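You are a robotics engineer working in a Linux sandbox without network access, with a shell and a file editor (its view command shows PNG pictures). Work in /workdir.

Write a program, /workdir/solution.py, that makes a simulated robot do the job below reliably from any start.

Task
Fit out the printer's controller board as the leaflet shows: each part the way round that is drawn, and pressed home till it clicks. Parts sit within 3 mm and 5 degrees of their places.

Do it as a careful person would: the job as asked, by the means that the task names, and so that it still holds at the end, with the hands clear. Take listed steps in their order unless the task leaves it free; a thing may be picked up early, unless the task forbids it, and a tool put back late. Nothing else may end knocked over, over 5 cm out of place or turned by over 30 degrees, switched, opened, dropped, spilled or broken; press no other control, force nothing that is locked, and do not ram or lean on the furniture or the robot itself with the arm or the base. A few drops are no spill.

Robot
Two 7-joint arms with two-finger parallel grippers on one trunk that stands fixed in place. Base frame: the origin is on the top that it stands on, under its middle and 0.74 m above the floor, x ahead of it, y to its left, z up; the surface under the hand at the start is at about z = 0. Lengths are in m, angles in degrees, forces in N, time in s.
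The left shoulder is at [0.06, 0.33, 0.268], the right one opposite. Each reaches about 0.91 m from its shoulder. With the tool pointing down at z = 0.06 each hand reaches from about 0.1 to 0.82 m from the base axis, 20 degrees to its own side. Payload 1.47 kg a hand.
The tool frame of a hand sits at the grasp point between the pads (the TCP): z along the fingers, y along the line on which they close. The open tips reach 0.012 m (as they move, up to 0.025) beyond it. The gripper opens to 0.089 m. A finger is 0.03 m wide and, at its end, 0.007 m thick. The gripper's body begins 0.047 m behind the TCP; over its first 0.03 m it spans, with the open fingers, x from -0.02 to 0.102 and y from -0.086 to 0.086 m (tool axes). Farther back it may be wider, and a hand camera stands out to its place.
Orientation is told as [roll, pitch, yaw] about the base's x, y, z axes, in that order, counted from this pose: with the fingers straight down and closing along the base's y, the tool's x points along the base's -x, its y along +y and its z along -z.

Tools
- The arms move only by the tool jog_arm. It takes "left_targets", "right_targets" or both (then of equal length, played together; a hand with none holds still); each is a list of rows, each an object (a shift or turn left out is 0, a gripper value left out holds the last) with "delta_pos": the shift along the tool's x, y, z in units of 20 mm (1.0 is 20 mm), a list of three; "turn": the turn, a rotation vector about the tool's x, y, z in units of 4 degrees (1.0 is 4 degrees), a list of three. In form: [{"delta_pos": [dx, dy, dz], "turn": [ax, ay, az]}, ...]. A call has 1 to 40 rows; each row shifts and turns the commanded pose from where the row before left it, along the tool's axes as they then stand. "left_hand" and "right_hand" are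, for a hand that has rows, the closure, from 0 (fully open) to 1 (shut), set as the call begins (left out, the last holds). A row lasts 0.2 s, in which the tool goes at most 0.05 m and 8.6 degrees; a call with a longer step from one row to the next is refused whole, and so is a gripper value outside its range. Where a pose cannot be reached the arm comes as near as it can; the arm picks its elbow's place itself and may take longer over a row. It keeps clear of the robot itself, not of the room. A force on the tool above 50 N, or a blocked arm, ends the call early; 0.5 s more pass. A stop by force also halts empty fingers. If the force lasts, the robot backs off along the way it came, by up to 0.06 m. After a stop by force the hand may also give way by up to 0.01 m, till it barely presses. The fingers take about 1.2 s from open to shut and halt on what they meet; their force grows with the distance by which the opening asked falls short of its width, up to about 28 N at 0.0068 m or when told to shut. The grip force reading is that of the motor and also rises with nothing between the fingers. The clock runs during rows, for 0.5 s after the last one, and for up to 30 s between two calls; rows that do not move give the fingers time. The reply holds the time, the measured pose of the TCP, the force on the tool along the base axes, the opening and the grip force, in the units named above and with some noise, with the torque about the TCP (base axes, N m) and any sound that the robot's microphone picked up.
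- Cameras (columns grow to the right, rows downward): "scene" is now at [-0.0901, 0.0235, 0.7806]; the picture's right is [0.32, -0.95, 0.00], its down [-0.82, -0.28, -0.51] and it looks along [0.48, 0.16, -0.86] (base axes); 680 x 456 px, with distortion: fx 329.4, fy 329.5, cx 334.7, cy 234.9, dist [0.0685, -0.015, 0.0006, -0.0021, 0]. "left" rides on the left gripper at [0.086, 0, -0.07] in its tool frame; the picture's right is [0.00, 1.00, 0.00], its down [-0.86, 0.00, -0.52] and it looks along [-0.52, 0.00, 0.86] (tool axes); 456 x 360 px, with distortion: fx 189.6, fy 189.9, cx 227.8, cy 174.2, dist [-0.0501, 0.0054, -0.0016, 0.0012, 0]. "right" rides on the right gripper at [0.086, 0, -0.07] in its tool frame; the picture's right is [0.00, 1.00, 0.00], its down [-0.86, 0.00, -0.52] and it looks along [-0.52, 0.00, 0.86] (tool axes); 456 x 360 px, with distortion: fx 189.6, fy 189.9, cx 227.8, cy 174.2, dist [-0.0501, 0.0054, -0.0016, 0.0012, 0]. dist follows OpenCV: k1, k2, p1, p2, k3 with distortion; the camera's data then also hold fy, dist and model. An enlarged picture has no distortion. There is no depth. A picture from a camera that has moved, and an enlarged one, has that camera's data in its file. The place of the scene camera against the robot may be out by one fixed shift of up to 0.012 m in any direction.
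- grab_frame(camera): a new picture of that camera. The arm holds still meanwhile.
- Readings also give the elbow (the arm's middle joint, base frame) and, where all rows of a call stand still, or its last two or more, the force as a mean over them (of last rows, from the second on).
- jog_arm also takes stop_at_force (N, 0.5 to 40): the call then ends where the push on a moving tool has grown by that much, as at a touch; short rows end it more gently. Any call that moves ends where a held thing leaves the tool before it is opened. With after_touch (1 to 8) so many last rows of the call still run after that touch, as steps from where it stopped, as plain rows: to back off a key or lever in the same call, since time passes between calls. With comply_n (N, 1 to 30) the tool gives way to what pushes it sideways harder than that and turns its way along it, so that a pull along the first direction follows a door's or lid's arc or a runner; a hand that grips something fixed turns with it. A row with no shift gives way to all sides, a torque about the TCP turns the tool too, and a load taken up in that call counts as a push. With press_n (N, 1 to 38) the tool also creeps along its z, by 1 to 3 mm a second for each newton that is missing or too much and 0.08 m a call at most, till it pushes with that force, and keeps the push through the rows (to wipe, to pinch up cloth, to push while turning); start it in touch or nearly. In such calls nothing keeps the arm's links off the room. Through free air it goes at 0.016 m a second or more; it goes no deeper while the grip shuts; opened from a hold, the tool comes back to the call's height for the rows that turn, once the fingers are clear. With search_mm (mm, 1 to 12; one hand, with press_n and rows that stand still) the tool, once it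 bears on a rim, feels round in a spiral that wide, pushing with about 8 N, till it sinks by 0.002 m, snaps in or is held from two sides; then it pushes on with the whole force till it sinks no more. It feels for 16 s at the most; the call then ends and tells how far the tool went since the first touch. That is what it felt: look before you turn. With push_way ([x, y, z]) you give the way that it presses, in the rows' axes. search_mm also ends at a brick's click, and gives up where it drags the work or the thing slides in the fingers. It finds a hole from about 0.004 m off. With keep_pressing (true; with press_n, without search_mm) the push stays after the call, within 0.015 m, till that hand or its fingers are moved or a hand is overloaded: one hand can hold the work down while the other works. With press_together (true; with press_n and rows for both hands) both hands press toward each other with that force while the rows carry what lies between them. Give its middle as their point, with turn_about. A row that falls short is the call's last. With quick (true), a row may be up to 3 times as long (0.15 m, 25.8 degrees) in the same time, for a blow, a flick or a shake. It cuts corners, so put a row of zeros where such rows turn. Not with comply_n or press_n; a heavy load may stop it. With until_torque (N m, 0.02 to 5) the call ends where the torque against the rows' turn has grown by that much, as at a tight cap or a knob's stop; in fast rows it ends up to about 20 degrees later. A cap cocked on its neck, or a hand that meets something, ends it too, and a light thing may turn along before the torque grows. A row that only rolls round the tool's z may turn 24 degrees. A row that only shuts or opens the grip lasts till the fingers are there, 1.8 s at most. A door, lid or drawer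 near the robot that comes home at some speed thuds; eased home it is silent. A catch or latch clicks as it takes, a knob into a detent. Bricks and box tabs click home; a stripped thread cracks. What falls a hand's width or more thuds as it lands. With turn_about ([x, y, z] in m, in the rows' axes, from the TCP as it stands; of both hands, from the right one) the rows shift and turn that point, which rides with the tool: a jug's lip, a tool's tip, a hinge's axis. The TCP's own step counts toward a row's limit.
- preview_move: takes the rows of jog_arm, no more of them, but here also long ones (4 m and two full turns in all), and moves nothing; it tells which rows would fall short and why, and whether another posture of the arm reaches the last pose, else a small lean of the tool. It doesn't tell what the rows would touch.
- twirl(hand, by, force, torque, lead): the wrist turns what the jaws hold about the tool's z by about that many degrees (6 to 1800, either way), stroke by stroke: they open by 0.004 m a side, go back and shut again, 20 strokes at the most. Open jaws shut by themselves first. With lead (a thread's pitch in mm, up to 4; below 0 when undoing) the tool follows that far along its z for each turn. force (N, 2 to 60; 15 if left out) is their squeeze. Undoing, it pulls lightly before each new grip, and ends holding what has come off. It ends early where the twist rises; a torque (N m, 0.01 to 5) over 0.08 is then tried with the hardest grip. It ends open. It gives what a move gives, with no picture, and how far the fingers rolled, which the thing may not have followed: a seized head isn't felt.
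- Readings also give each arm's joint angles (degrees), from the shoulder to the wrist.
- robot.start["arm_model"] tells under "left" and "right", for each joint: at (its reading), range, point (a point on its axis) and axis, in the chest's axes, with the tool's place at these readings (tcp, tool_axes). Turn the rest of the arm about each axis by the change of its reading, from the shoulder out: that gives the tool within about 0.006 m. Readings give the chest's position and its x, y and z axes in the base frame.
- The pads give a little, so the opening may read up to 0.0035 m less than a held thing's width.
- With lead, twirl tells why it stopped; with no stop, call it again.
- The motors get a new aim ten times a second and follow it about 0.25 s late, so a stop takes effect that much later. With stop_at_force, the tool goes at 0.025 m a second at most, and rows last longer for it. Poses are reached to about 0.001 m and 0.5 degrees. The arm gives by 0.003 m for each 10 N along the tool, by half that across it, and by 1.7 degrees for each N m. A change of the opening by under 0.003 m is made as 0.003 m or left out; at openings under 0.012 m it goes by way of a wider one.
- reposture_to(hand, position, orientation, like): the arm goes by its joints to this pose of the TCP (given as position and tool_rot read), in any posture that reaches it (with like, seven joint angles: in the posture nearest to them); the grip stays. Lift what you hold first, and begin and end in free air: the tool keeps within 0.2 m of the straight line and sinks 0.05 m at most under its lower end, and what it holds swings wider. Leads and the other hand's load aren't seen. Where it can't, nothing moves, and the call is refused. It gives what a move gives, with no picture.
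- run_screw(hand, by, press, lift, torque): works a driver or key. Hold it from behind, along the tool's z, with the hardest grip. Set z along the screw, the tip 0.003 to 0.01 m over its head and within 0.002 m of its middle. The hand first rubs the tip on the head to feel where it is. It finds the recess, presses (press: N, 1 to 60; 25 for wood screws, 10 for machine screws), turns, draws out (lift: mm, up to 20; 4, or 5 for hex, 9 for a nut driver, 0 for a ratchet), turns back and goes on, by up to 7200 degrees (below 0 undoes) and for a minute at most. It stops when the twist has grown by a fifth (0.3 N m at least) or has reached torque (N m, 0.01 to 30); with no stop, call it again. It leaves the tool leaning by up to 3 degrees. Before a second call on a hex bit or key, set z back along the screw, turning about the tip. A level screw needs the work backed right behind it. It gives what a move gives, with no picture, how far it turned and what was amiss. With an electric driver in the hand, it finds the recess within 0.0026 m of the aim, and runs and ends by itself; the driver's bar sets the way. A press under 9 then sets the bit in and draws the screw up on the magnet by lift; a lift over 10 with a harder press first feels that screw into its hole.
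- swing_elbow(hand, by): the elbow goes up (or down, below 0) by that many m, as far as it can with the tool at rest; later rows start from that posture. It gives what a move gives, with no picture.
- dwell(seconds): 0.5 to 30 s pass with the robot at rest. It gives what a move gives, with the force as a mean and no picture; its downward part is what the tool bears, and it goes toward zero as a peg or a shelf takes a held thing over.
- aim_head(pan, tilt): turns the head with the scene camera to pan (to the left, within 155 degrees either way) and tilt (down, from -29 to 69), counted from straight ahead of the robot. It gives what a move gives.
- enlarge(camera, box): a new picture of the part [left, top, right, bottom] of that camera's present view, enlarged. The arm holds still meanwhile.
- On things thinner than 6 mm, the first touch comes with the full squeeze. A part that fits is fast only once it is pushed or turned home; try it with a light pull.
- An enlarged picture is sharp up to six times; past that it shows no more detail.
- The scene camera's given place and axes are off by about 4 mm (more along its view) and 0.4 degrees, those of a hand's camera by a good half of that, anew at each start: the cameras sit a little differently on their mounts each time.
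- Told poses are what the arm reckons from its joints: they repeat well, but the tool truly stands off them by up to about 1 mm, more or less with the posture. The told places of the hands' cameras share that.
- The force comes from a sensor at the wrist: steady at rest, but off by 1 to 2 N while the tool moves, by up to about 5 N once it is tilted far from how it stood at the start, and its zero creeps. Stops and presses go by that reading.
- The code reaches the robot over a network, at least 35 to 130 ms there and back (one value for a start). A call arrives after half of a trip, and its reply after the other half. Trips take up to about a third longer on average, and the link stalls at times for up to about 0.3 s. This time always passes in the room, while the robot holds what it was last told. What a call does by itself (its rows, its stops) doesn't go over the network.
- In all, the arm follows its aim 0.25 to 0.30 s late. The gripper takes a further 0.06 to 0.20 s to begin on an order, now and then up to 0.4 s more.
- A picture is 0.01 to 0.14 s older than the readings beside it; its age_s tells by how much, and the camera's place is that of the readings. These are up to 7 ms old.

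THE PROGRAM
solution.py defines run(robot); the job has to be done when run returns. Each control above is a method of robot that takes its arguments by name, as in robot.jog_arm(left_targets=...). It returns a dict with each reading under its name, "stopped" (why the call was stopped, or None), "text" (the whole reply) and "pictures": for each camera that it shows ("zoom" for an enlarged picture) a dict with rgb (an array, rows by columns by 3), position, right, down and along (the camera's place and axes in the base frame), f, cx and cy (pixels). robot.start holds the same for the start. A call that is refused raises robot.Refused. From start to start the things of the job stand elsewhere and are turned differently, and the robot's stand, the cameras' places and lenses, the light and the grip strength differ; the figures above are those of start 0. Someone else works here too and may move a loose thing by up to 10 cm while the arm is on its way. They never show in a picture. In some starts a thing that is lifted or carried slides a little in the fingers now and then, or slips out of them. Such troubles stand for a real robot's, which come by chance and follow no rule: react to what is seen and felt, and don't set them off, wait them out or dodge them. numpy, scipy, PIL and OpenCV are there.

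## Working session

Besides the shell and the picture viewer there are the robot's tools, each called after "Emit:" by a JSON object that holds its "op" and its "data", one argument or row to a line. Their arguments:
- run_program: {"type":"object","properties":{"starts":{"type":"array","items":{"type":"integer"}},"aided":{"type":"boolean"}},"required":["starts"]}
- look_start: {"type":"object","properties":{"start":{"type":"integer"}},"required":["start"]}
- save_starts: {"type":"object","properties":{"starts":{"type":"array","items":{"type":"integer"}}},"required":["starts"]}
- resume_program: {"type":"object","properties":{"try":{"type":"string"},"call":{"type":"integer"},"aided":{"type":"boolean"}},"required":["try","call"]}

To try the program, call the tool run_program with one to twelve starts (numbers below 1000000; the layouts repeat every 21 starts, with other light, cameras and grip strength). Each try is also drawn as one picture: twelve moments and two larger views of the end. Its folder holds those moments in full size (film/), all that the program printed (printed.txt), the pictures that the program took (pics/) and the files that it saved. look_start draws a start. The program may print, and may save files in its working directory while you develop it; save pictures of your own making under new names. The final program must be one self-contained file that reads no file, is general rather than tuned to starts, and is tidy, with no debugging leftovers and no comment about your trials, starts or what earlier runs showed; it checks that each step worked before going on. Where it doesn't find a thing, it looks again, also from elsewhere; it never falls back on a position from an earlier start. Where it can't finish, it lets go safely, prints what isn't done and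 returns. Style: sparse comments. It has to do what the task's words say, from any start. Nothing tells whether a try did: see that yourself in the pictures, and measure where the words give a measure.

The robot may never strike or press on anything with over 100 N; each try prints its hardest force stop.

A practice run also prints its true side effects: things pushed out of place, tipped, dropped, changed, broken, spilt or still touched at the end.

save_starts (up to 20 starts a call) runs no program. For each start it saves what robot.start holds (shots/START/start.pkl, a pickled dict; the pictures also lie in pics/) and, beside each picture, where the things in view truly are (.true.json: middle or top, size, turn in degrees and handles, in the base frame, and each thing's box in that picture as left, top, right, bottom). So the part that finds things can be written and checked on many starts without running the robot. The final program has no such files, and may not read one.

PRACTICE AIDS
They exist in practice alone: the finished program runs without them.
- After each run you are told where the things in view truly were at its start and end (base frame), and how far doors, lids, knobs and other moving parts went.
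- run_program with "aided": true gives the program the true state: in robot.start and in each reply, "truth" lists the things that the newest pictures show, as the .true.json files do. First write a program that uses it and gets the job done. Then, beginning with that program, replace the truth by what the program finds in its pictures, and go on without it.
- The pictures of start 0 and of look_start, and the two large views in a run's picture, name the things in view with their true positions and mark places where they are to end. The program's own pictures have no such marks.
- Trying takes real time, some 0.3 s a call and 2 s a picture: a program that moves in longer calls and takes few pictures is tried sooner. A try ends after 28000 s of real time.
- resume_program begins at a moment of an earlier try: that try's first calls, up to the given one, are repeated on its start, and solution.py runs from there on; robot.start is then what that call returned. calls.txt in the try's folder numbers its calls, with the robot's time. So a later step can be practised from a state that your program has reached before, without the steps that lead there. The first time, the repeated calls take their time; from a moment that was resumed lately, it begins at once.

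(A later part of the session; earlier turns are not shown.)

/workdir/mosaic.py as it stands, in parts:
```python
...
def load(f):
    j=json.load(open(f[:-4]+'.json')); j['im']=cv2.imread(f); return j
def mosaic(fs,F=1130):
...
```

```bash
cd /workdir && ls && cat src/a_head.py src/b_kin.py
```

```text
kin.py
lib0.py
mosaic.py
pics
rect.py
runs
shots
showtrue.py
solution.py
src
start0
survey.py
"""Fits out the printer's controller board as its leaflet shows."""
import itertools

import cv2
import numpy as np
from scipy.spatial.transform import Rotation

MM = 0.001
X, Y, Z = np.eye(3)


# ---------------------------------------------------------------- geometry

def rot(axis, deg):
    """Rotation (or a stack of them) about the x, y or z axis, given as 0, 1 or 2."""
    a = np.radians(deg)
    c, s = np.cos(a), np.sin(a)
    i, j = (axis + 1) % 3, (axis + 2) % 3
    R = np.zeros(np.shape(a) + (3, 3))
    R[..., axis, axis] = 1
    R[..., i, i], R[..., j, j], R[..., i, j], R[..., j, i] = c, c, -s, s
    return R


def pose(R=np.eye(3), p=(0, 0, 0)):
    T = np.zeros(np.broadcast_shapes(np.shape(R)[:-2], np.shape(p)[:-1]) + (4, 4))
    T[..., :3, :3], T[..., :3, 3], T[..., 3, 3] = R, p, 1
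    return T


def inv(T):
    Rt = np.swapaxes(T[..., :3, :3], -1, -2)
    return pose(Rt, -(Rt @ T[..., :3, 3:])[..., 0])


def apply(T, pts):
    return np.asarray(pts) @ np.swapaxes(T[..., :3, :3], -1, -2) + (T[..., None, :3, 3] if T.ndim > 2 else T[:3, 3])


def shifted(T, d):
    return pose(T[..., :3, :3], T[..., :3, 3] + d)


def flat(x, y, yaw, z=0.0):
    return pose(rot(2, yaw), np.stack(np.broadcast_arrays(x, y, z), -1))


def norm(v):
    return np.linalg.norm(v, axis=-1)


def unit(v):
    return v / (norm(v)[..., None] + 1e-12)


def angle(Ta, Tb):
    c = ((Ta[..., :3, :3] * Tb[..., :3, :3]).sum((-1, -2)) - 1) / 2
    return np.degrees(np.arccos(np.clip(c, -1, 1)))


def gap(Ta, Tb):
    return norm(Ta[..., :3, 3] - Tb[..., :3, 3])


def heading(T):
    return np.degrees(np.arctan2(T[1, 0], T[0, 0]))


def wrap(deg):
    return (deg + 180) % 360 - 180


def between(Ta, Tb, f):
    turn = Rotation.from_matrix(Ta[:3, :3].T @ Tb[:3, :3]).as_rotvec()
    f = np.asarray(f, float)[:, None]
    return pose(Ta[:3, :3] @ Rotation.from_rotvec(f * turn).as_matrix(), Ta[:3, 3] + f * (Tb[:3, 3] - Ta[:3, 3]))


def grid(*axes):
    return np.stack(np.meshgrid(*axes, indexing='ij'), -1).reshape(-1, len(axes))


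# ---------------------------------------------------------------- arm kinematics

HANDS = ('left', 'right')
SHOULDER = {'left': np.array([0.06, 0.33, 0.268]), 'right': np.array([0.06, -0.33, 0.268])}
SIGN = {'left': np.array([-1, 1, -1, 1, -1, 1, -1]), 'right': np.ones(7)}
LOW = np.array([-175, -116, -175, -3, -175, -95, -175.0])
HIGH = np.array([175, 118, 175, 181, 175, 178, 175.0])
UPPER, FORE, WRIST = np.array([[0.0525, 0, 0.293], [-0.0775, 0, 0.3425], [-0.076, 0, 0.097]])
TOOL = 0.1498
DOWN = np.diag([-1.0, 1.0, -1.0])


def frames(hand, q):
    """Axes and origins of the seven links and of the tool, for one or many postures."""
    q = np.asarray(q, float) * SIGN[hand]
    R, p = np.eye(3), np.broadcast_to(SHOULDER[hand], q.shape[:-1] + (3,))
    out = []
    for i, step in enumerate((None, None, None, UPPER, FORE, None, WRIST)):
        if step is not None:
            p = p + R @ step
        R = R @ rot(1 if i % 2 else 2, q[..., i])
        out.append(pose(R, p))
    return out + [pose(R @ rot(2, 180), p + R[..., 2] * TOOL)]


def forward(hand, q):
    return frames(hand, q)[-1]


def postures(hand, T, rolls=np.arange(-168, 169, 4.0), margin=6):
    """All joint solutions for the tool pose T, one family for each angle of the last joint."""
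    q7 = np.repeat(rolls, 2) * SIGN[hand][6]
    R6 = T[:3, :3] @ rot(2, 180 - q7)
    d = T[:3, 3] - T[:3, 2] * TOOL - R6 @ WRIST - SHOULDER[hand]
    a, b = norm(UPPER), norm(FORE)
    bend = (norm(d) ** 2 - a * a - b * b) / (2 * a * b)
    q4 = np.degrees(np.arccos(np.clip(bend, -1, 1)) + np.arctan2(UPPER[0], UPPER[2]) - np.arctan2(FORE[0], FORE[2]))
    E = rot(1, q4)
    v, d = unit(UPPER + E @ FORE), unit(d)
    dl = np.einsum('nji,nj->ni', R6, d)
    c = (v * E[:, :, 2]).sum(1) / np.hypot(dl[:, 0], dl[:, 2] + 1e-12)
    q6 = np.degrees(np.arctan2(-dl[:, 0], dl[:, 2]) + np.tile([1, -1], len(rolls)) * np.arccos(np.clip(c, -1, 1)))
    R5 = R6 @ rot(1, -q6)
    n, m = unit(np.cross(d, R5[:, :, 2])), unit(np.cross(v, E[:, :, 2]))
    R3 = np.stack([d, n, np.cross(d, n)], 2) @ np.stack([v, m, np.cross(v, m)], 1)
    spin = np.swapaxes(R3 @ E, 1, 2) @ R5
    q1, q3, q5 = np.degrees([np.arctan2(R3[:, 1, 2], R3[:, 0, 2]), np.arctan2(R3[:, 2, 1], -R3[:, 2, 0]),
                             np.arctan2(spin[:, 1, 0], spin[:, 0, 0])])
    q2 = np.degrees(np.arccos(np.clip(R3[:, 2, 2], -1, 1)))
    q = np.stack([q1, q2, q3, q4, q5, q6, q7], 1)[(np.abs(bend) < 0.99) & (np.abs(c) < 1)]
    q = np.concatenate([q, q * [1, -1, 1, 1, 1, 1, 1] + [180, 0, 180, 0, 0, 0, 0]]) * SIGN[hand]
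    q = (q - (LOW + HIGH) / 2 + 180) % 360 - 180 + (LOW + HIGH) / 2
    return q[((q > LOW + margin) & (q < HIGH - margin)).all(1)]


def follow(hand, q, path):
    """The postures along tool poses, by the least joint motion from q; None if it can't follow."""
    out = []
    for T in path:
        for _ in range(8):
            F = frames(hand, q)
            err = np.r_[T[:3, 3] - F[7][:3, 3], Rotation.from_matrix(T[:3, :3] @ F[7][:3, :3].T).as_rotvec()]
            if norm(err) < 3e-4:
                break
            axes = np.array([f[:3, 1 if i % 2 else 2] for i, f in enumerate(F[:7])]) * SIGN[hand][:, None]
            J = np.hstack([np.cross(axes, F[7][:3, 3] - np.array(F[:7])[:, :3, 3]), axes]).T
            q = q + np.degrees(J.T @ np.linalg.solve(J @ J.T + 1e-5 * np.eye(6), err))
        else:
            return None
        if (q < LOW + 2).any() or (q > HIGH - 2).any():
            return None
        out.append(q)
    return np.array(out)
```

```bash
cd /workdir && cat lib0.py solution.py rect.py mosaic.py showtrue.py; ls runs runs/012_start0 runs/012_start0/pics
```

```text
import numpy as np, cv2, pickle
from scipy.spatial.transform import Rotation as Rot
R0 = np.diag([-1., 1., -1.])
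def rot_of(rpy): return Rot.from_euler('xyz', rpy, degrees=True).as_matrix() @ R0
def rpy_of(R): return Rot.from_matrix(R @ R0).as_euler('xyz', degrees=True)
class Bot:
    def __init__(s, robot):
        s.r = robot; s.last = robot.start
    def pose(s, h):
        return np.array(s.last[h + '_position']), rot_of(s.last[h + '_tool_rot'])
    def rows(s, p0, Ra, p1, Rb, step=0.04, ang=7.5):
        rv = Rot.from_matrix(Ra.T @ Rb).as_rotvec()
        n = int(max(1, np.ceil(np.linalg.norm(p1 - p0) / step), np.ceil(np.degrees(np.linalg.norm(rv)) / ang)))
        out = []; R = Ra
        for i in range(n):
            out.append({'delta_pos': list(map(float, R.T @ (p1 - p0) / n / 0.02)), 'turn': list(map(float, np.degrees(rv) / n / 4))})
            R = R @ Rot.from_rotvec(rv / n).as_matrix()
        return out
    def move(s, h, p, R=None, step=0.04, **kw):
        p0, Ra = s.pose(h)
        rows = s.rows(p0, Ra, np.array(p, float), Ra if R is None else R, step)
        for i in range(0, len(rows), 40):
            s.last = s.r.jog_arm(**{h + '_targets': rows[i:i + 40]}, **kw)
        return s.last
    def zoom_at(s, h, P, half=38):
        p, R = s.pose(h)
        c = R.T @ (np.array(P) - p) - [0.086, 0, -0.07]
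        z = c @ [-0.519, 0, 0.855]; x = c[1] / z; y = c @ [-0.855, 0, -0.519] / z
        k = 1 - 0.05 * (x * x + y * y) + 0.0054 * (x * x + y * y) ** 2
        u = 227.8 + 189.6 * x * k; v = 174.2 + 189.6 * y * k
        hv = half * 360 / 456
        u = np.clip(u, half, 456 - half); v = np.clip(v, hv, 360 - hv)
        return s.r.enlarge(camera=h, box=[int(u - half), int(v - hv), int(u + half), int(v + hv)])['pictures']['zoom']
def Rz(a): return Rot.from_euler('z', a, degrees=True).as_matrix()
def tcp_for_cam(c, R): return np.array(c) - R @ [0.086, 0, -0.07]
"""Fits out the printer's controller board as its leaflet shows."""
import itertools

import cv2
import numpy as np
from scipy.spatial.transform import Rotation

MM = 0.001
X, Y, Z = np.eye(3)


# ---------------------------------------------------------------- geometry

def rot(axis, deg):
    """Rotation (or a stack of them) about the x, y or z axis, given as 0, 1 or 2."""
    a = np.radians(deg)
    c, s = np.cos(a), np.sin(a)
    i, j = (axis + 1) % 3, (axis + 2) % 3
    R = np.zeros(np.shape(a) + (3, 3))
    R[..., axis, axis] = 1
    R[..., i, i], R[..., j, j], R[..., i, j], R[..., j, i] = c, c, -s, s
    return R


def pose(R=np.eye(3), p=(0, 0, 0)):
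    T = np.zeros(np.broadcast_shapes(np.shape(R)[:-2], np.shape(p)[:-1]) + (4, 4))
    T[..., :3, :3], T[..., :3, 3], T[..., 3, 3] = R, p, 1
    return T


def inv(T):
    Rt = np.swapaxes(T[..., :3, :3], -1, -2)
    return pose(Rt, -(Rt @ T[..., :3, 3:])[..., 0])


def apply(T, pts):
    return np.asarray(pts) @ np.swapaxes(T[..., :3, :3], -1, -2) + (T[..., None, :3, 3] if T.ndim > 2 else T[:3, 3])


def shifted(T, d):
    return pose(T[..., :3, :3], T[..., :3, 3] + d)


def flat(x, y, yaw, z=0.0):
    return pose(rot(2, yaw), np.stack(np.broadcast_arrays(x, y, z), -1))


def norm(v):
    return np.linalg.norm(v, axis=-1)


def unit(v):
    return v / (norm(v)[..., None] + 1e-12)


def angle(Ta, Tb):
    c = ((Ta[..., :3, :3] * Tb[..., :3, :3]).sum((-1, -2)) - 1) / 2
    return np.degrees(np.arccos(np.clip(c, -1, 1)))


def gap(Ta, Tb):
    return norm(Ta[..., :3, 3] - Tb[..., :3, 3])


def heading(T):
    return np.degrees(np.arctan2(T[1, 0], T[0, 0]))


def wrap(deg):
    return (deg + 180) % 360 - 180


def between(Ta, Tb, f):
    turn = Rotation.from_matrix(Ta[:3, :3].T @ Tb[:3, :3]).as_rotvec()
    f = np.asarray(f, float)[:, None]
    return pose(Ta[:3, :3] @ Rotation.from_rotvec(f * turn).as_matrix(), Ta[:3, 3] + f * (Tb[:3, 3] - Ta[:3, 3]))


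def grid(*axes):
    return np.stack(np.meshgrid(*axes, indexing='ij'), -1).reshape(-1, len(axes))


# ---------------------------------------------------------------- arm kinematics

HANDS = ('left', 'right')
SHOULDER = {'left': np.array([0.06, 0.33, 0.268]), 'right': np.array([0.06, -0.33, 0.268])}
SIGN = {'left': np.array([-1, 1, -1, 1, -1, 1, -1]), 'right': np.ones(7)}
LOW = np.array([-175, -116, -175, -3, -175, -95, -175.0])
HIGH = np.array([175, 118, 175, 181, 175, 178, 175.0])
UPPER, FORE, WRIST = np.array([[0.0525, 0, 0.293], [-0.0775, 0, 0.3425], [-0.076, 0, 0.097]])
TOOL = 0.1498
DOWN = np.diag([-1.0, 1.0, -1.0])


def frames(hand, q):
    """Axes and origins of the seven links and of the tool, for one or many postures."""
    q = np.asarray(q, float) * SIGN[hand]
    R, p = np.eye(3), np.broadcast_to(SHOULDER[hand], q.shape[:-1] + (3,))
    out = []
    for i, step in enumerate((None, None, None, UPPER, FORE, None, WRIST)):
        if step is not None:
            p = p + R @ step
        R = R @ rot(1 if i % 2 else 2, q[..., i])
        out.append(pose(R, p))
    return out + [pose(R @ rot(2, 180), p + R[..., 2] * TOOL)]


def forward(hand, q):
    return frames(hand, q)[-1]


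def postures(hand, T, rolls=np.arange(-168, 169, 4.0), margin=6):
    """All joint solutions for the tool pose T, one family for each angle of the last joint."""
    q7 = np.repeat(rolls, 2) * SIGN[hand][6]
    R6 = T[:3, :3] @ rot(2, 180 - q7)
    d = T[:3, 3] - T[:3, 2] * TOOL - R6 @ WRIST - SHOULDER[hand]
    a, b = norm(UPPER), norm(FORE)
    bend = (norm(d) ** 2 - a * a - b * b) / (2 * a * b)
    q4 = np.degrees(np.arccos(np.clip(bend, -1, 1)) + np.arctan2(UPPER[0], UPPER[2]) - np.arctan2(FORE[0], FORE[2]))
    E = rot(1, q4)
    v, d = unit(UPPER + E @ FORE), unit(d)
    dl = np.einsum('nji,nj->ni', R6, d)
    c = (v * E[:, :, 2]).sum(1) / np.hypot(dl[:, 0], dl[:, 2] + 1e-12)
    q6 = np.degrees(np.arctan2(-dl[:, 0], dl[:, 2]) + np.tile([1, -1], len(rolls)) * np.arccos(np.clip(c, -1, 1)))
    R5 = R6 @ rot(1, -q6)
    n, m = unit(np.cross(d, R5[:, :, 2])), unit(np.cross(v, E[:, :, 2]))
    R3 = np.stack([d, n, np.cross(d, n)], 2) @ np.stack([v, m, np.cross(v, m)], 1)
    spin = np.swapaxes(R3 @ E, 1, 2) @ R5
    q1, q3, q5 = np.degrees([np.arctan2(R3[:, 1, 2], R3[:, 0, 2]), np.arctan2(R3[:, 2, 1], -R3[:, 2, 0]),
                             np.arctan2(spin[:, 1, 0], spin[:, 0, 0])])
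    q2 = np.degrees(np.arccos(np.clip(R3[:, 2, 2], -1, 1)))
    q = np.stack([q1, q2, q3, q4, q5, q6, q7], 1)[(np.abs(bend) < 0.99) & (np.abs(c) < 1)]
    q = np.concatenate([q, q * [1, -1, 1, 1, 1, 1, 1] + [180, 0, 180, 0, 0, 0, 0]]) * SIGN[hand]
    q = (q - (LOW + HIGH) / 2 + 180) % 360 - 180 + (LOW + HIGH) / 2
    return q[((q > LOW + margin) & (q < HIGH - margin)).all(1)]


def follow(hand, q, path):
    """The postures along tool poses, by the least joint motion from q; None if it can't follow."""
    out = []
    for T in path:
        for _ in range(8):
            F = frames(hand, q)
            err = np.r_[T[:3, 3] - F[7][:3, 3], Rotation.from_matrix(T[:3, :3] @ F[7][:3, :3].T).as_rotvec()]
            if norm(err) < 3e-4:
                break
            axes = np.array([f[:3, 1 if i % 2 else 2] for i, f in enumerate(F[:7])]) * SIGN[hand][:, None]
            J = np.hstack([np.cross(axes, F[7][:3, 3] - np.array(F[:7])[:, :3, 3]), axes]).T
            q = q + np.degrees(J.T @ np.linalg.solve(J @ J.T + 1e-5 * np.eye(6), err))
        else:
            return None
        if (q < LOW + 2).any() or (q > HIGH - 2).any():
            return None
        out.append(q)
    return np.array(out)


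import pickle, time
def run(robot):
    def goq(h, q):
        T = forward(h, q)
        return robot.reposture_to(hand=h, position=T[:3, 3].tolist(), orientation=Rotation.from_matrix(T[:3, :3] @ DOWN).as_euler('xyz', degrees=True).tolist(), like=list(map(float, q)))
    s = robot.start
    r = robot.jog_arm(**{h + '_targets': [{'delta_pos': [0, 0, -(0.40 - s[h + '_position'][2]) / 0.02 / 4]}] * 4 for h in HANDS})
    for h in HANDS:
        q = np.array([20, -12, 0, 40, 0, 150, 0.]); q[6] = np.clip(r[h + '_joint angles'][6], -140, 140)
        r = goq(h, q)
        if r['stopped']: print(r['stopped'])
    r = robot.aim_head(pan=10, tilt=56)
    out = [robot.grab_frame(camera='scene')]
    for y in (90, 200, 310):
        for x in (90, 255, 420):
            out.append(robot.enlarge(camera='scene', box=[x, y - 10, x + 183, y + 113]))
    for h in HANDS:
        out.append(robot.grab_frame(camera=h))
    pickle.dump(out, open('o.pkl', 'wb'))
import numpy as np,cv2,pickle
def rectify(ps,O,ex,ey,xr,yr,s,grid=10):
    xs=np.arange(xr[0],xr[1],1/s); ys=np.arange(yr[1],yr[0],-1/s)
    X,Y=np.meshgrid(xs,ys); P=O+X[...,None]*ex/1000+Y[...,None]*ey/1000
    out=np.zeros(X.shape+(3,),np.uint8); best=np.full(X.shape,-1.)
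    for p in ps:
        d=P-p['position']; z=d@p['along']; u=(d@p['right'])/z*p['f']+p['cx']; v=(d@p['down'])/z*p['f']+p['cy']
        h,w=p['rgb'].shape[:2]; m=np.minimum(np.minimum(u,w-1-u),np.minimum(v,h-1-v))
        im=cv2.remap(np.ascontiguousarray(p['rgb'][...,::-1]),u.astype('f4'),v.astype('f4'),cv2.INTER_CUBIC)
        k=(m>best)&(m>0); out[k]=im[k]; best[k]=m[k]
    if grid:
        ov=out.copy()
        for x in range(int(np.ceil(xr[0]/grid))*grid,int(xr[1]),grid):
            c=int(round((x-xr[0])*s)); cv2.line(ov,(c,0),(c,out.shape[0]),(0,255,255) if x else (0,0,255),1)
        for y in range(int(np.ceil(yr[0]/grid))*grid,int(yr[1]),grid):
            c=int(round((yr[1]-y)*s)); cv2.line(ov,(0,c),(out.shape[1],c),(0,255,255) if y else (0,0,255),1)
        out=cv2.addWeighted(ov,0.35,out,0.65,0)
        for x in range(int(np.ceil(xr[0]/grid))*grid,int(xr[1]),grid*2): cv2.putText(out,str(x),(int((x-xr[0])*s)-8,12),0,0.35,(0,0,255))
        for y in range(int(np.ceil(yr[0]/grid))*grid,int(yr[1]),grid*2): cv2.putText(out,str(y),(0,int((yr[1]-y)*s)+4),0,0.35,(0,0,255))
    return out
import cv2,numpy as np,glob,json,sys
def load(f):
    j=json.load(open(f[:-4]+'.json')); j['im']=cv2.imread(f); return j
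def mosaic(fs,F=1130):
    ps=[load(f) for f in fs]
    bs=[((-p['cx'])/p['f']*F,(-p['cy'])/p['f']*F,(p['im'].shape[1]-p['cx'])/p['f']*F,(p['im'].shape[0]-p['cy'])/p['f']*F) for p in ps]
    bs=np.array(bs); x0,y0=bs[:,:2].min(0); x1,y1=bs[:,2:].max(0)
    out=np.zeros((int(y1-y0),int(x1-x0),3),np.uint8)
    for p in ps:
        s=F/p['f']; M=np.array([[s,0,-p['cx']*s-x0],[0,s,-p['cy']*s-y0]])
        w=cv2.warpAffine(p['im'],M,out.shape[1::-1],flags=cv2.INTER_CUBIC); m=cv2.warpAffine(np.ones(p['im'].shape[:2],np.float32),M,out.shape[1::-1])>0.999
        out[m]=w[m]
    q=dict(ps[0]); q.update(f=F,cx=-x0,cy=-y0,im=out); return q
import json,sys,glob
for s in map(int,sys.argv[1:]):
    seen={}
    for c in ['scene','left','right']:
        d=json.load(open(f'shots/{s}/pics/000_{c}.true.json'))
        for t in d['things']:
            seen[(t['name'],tuple(t['centre']))]=t
    print('--',s)
    for k in sorted(seen):
        t=seen[k]; print('  ',{a:b for a,b in t.items() if a!='box'}.values())
runs:
002_start1
003_start1
004_start1
005_start1
006_start1
007_start1
008_start2
009_start2
010_start0
010_start1
010_start12
010_start9
011_start12
011_start9
012_start0
012_start1
012_start11
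012_start12
012_start13
012_start14
012_start18
012_start19
012_start2
012_start4
012_start6
012_start9

runs/012_start0:
calls.txt
film
film.png
o.pkl
pics
printed.txt
solution.py

runs/012_start0/pics:
000_left.json
000_left.png
000_right.json
000_right.png
000_scene.json
000_scene.png
006_scene.json
006_scene.png
007_zoom.json
007_zoom.png
008_zoom.json
008_zoom.png
009_zoom.json
009_zoom.png
010_zoom.json
010_zoom.png
011_zoom.json
011_zoom.png
012_zoom.json
012_zoom.png
013_zoom.json
013_zoom.png
014_zoom.json
014_zoom.png
015_zoom.json
015_zoom.png
016_left.json
016_left.png
017_right.json
017_right.png
```

View /workdir/start0/pics/000_scene.png

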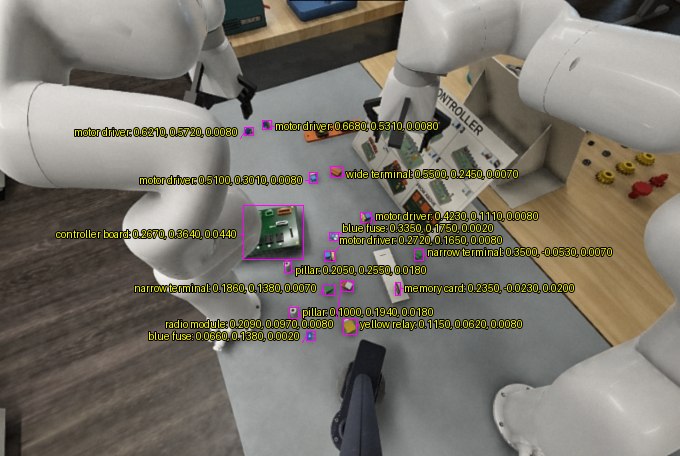

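```bash
cd /workdir && mkdir -p tmp && python -c "
from mosaic import *
import glob
for s in (0,1,2,4,6,9,11,12,13,14,18,19):
    m=mosaic(sorted(glob.glob(f'runs/012_start{s}/pics/*_zoom.png')),F=1000)
    cv2.imwrite(f'tmp/mos{s}.jpg',m['im'],[1,90]); print(m['im'].shape)
import json; print(json.load(open('runs/012_start0/pics/007_zoom.json')))
"
```

```text
(1027, 1528, 3)
(1302, 1933, 3)
(1241, 1843, 3)
(1141, 1696, 3)
(999, 1487, 3)
(1193, 1773, 3)
(1313, 1948, 3)
(1299, 1929, 3)
(1175, 1747, 3)
(1212, 1800, 3)
(1114, 1657, 3)
(1069, 1591, 3)
{'position': [-0.0828, 0.0137, 0.7853], 'right': [0.175, -0.9846, 0.0], 'down': [-0.8166, -0.1452, -0.5586], 'along': [0.55, 0.0978, -0.8294], 'f': 1234.9, 'cx': 896.1, 'cy': 571.2, 'age_s': 0.086}
```

View /workdir/tmp/mos0.jpg

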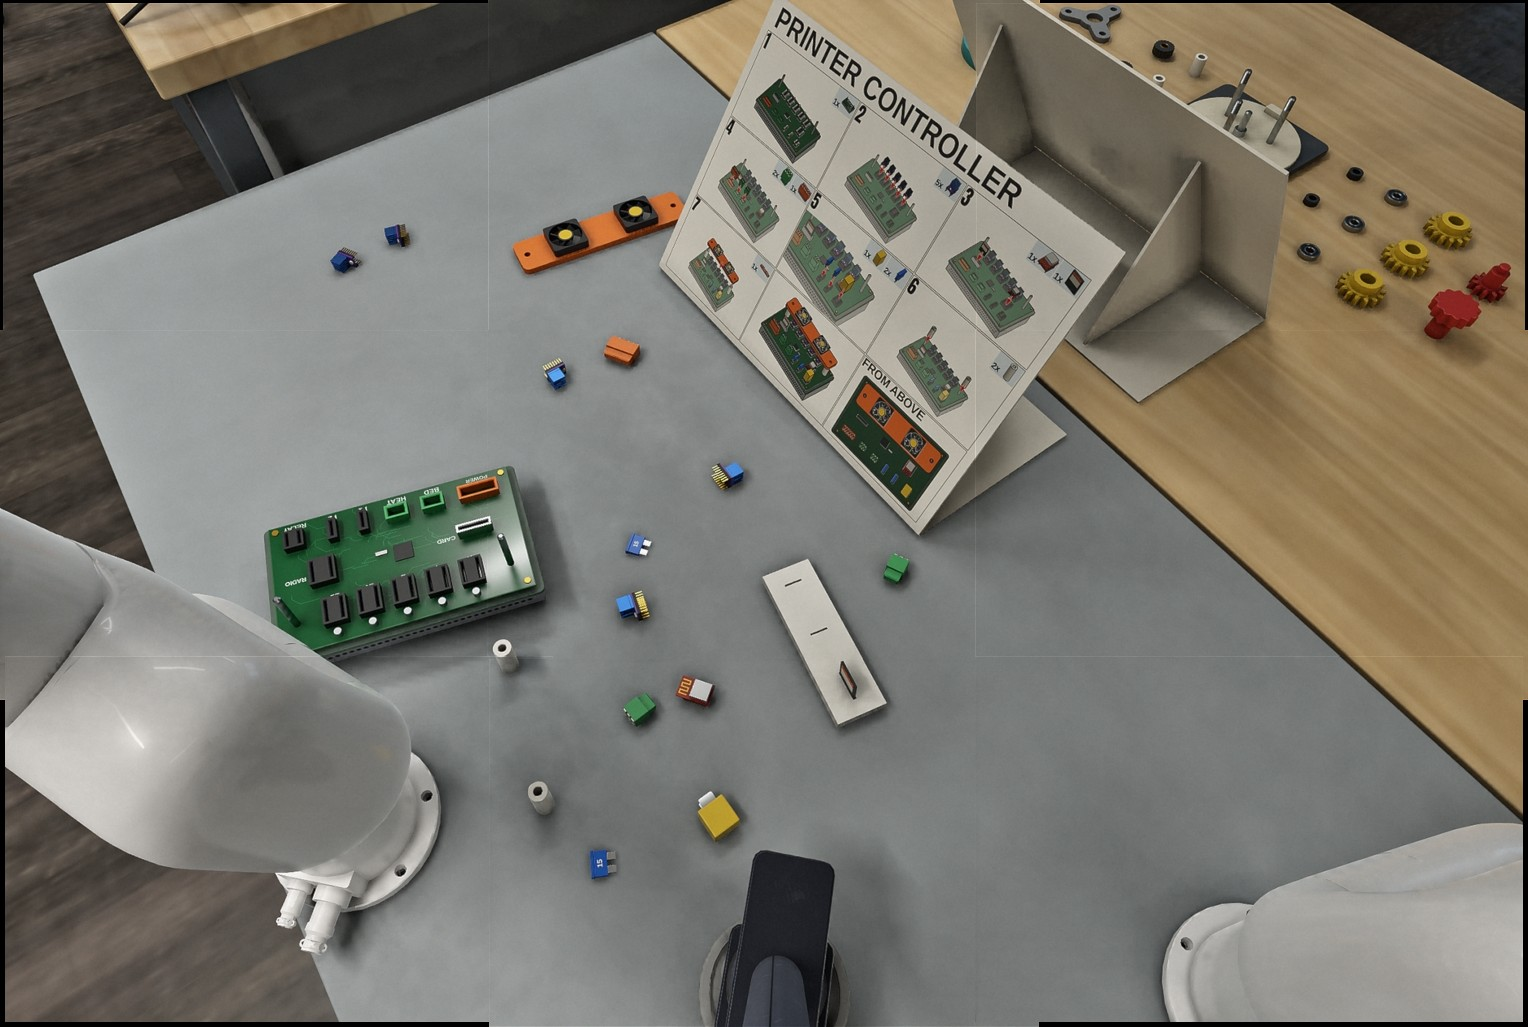

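View /workdir/tmp/mos6.jpg

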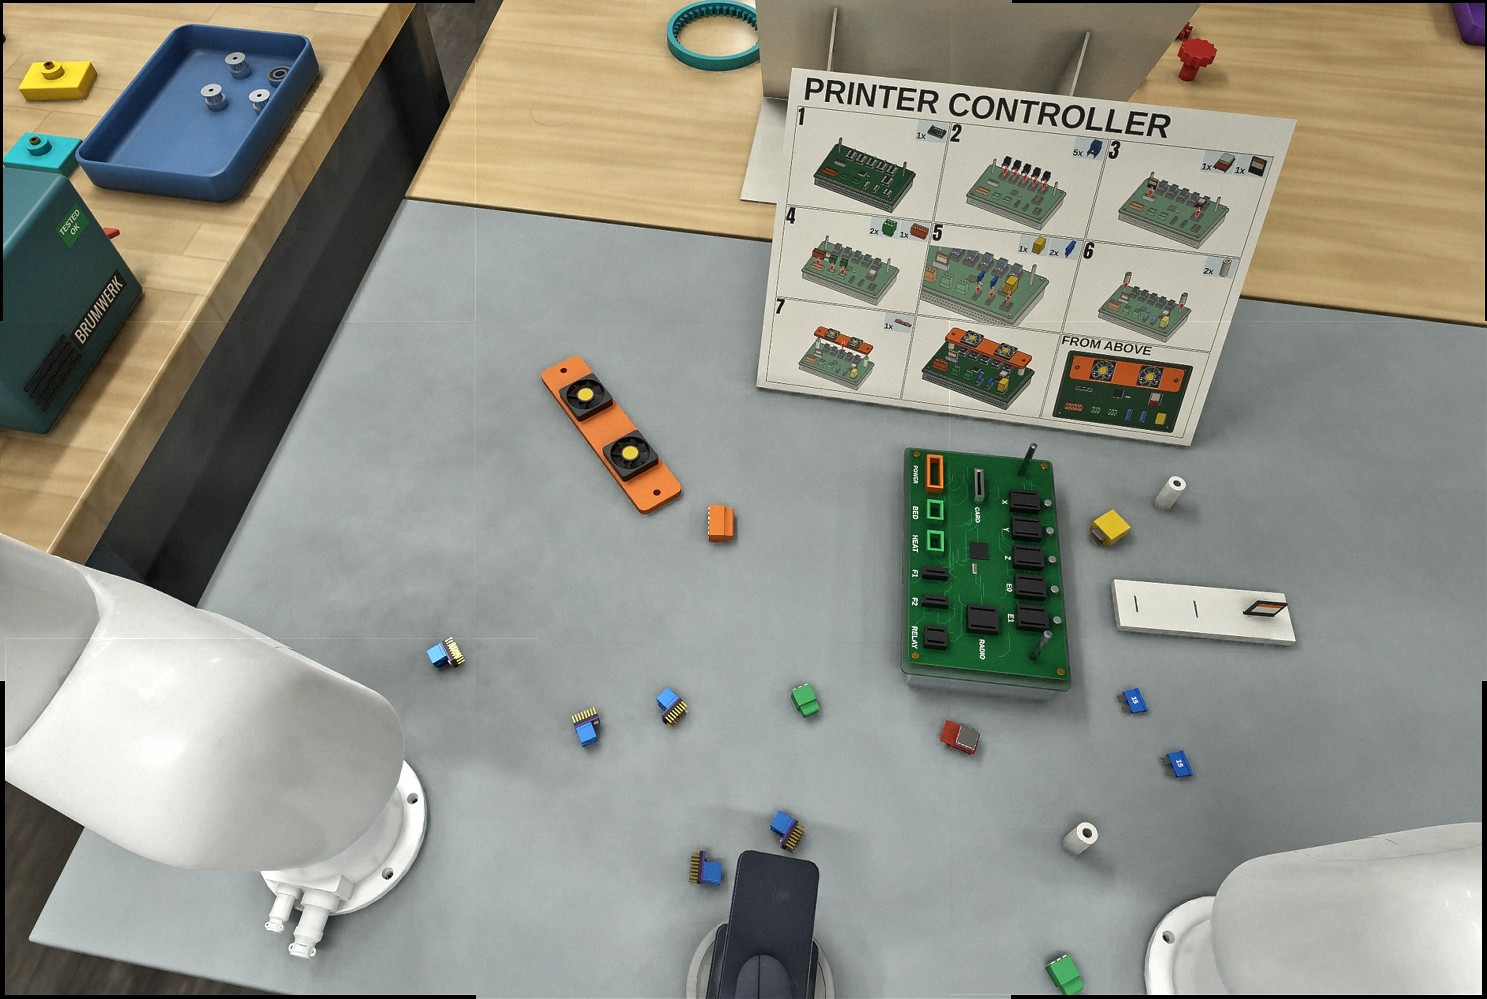

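```bash
cd /workdir && python -c "
import cv2,numpy as np
for n,ss in enumerate([(1,2,4,9),(11,12,13,14),(18,19)]):
    ims=[cv2.resize(cv2.imread(f'tmp/mos{s}.jpg'),(900,606),interpolation=cv2.INTER_AREA) for s in ss]
    for im,s in zip(ims,ss): cv2.putText(im,str(s),(10,30),0,1,(0,0,255),2)
    cv2.imwrite(f'tmp/m{n}.jpg',np.vstack([np.hstack(ims[i:i+2]) for i in range(0,len(ims),2)]))
"
```

```text
(no output)
```

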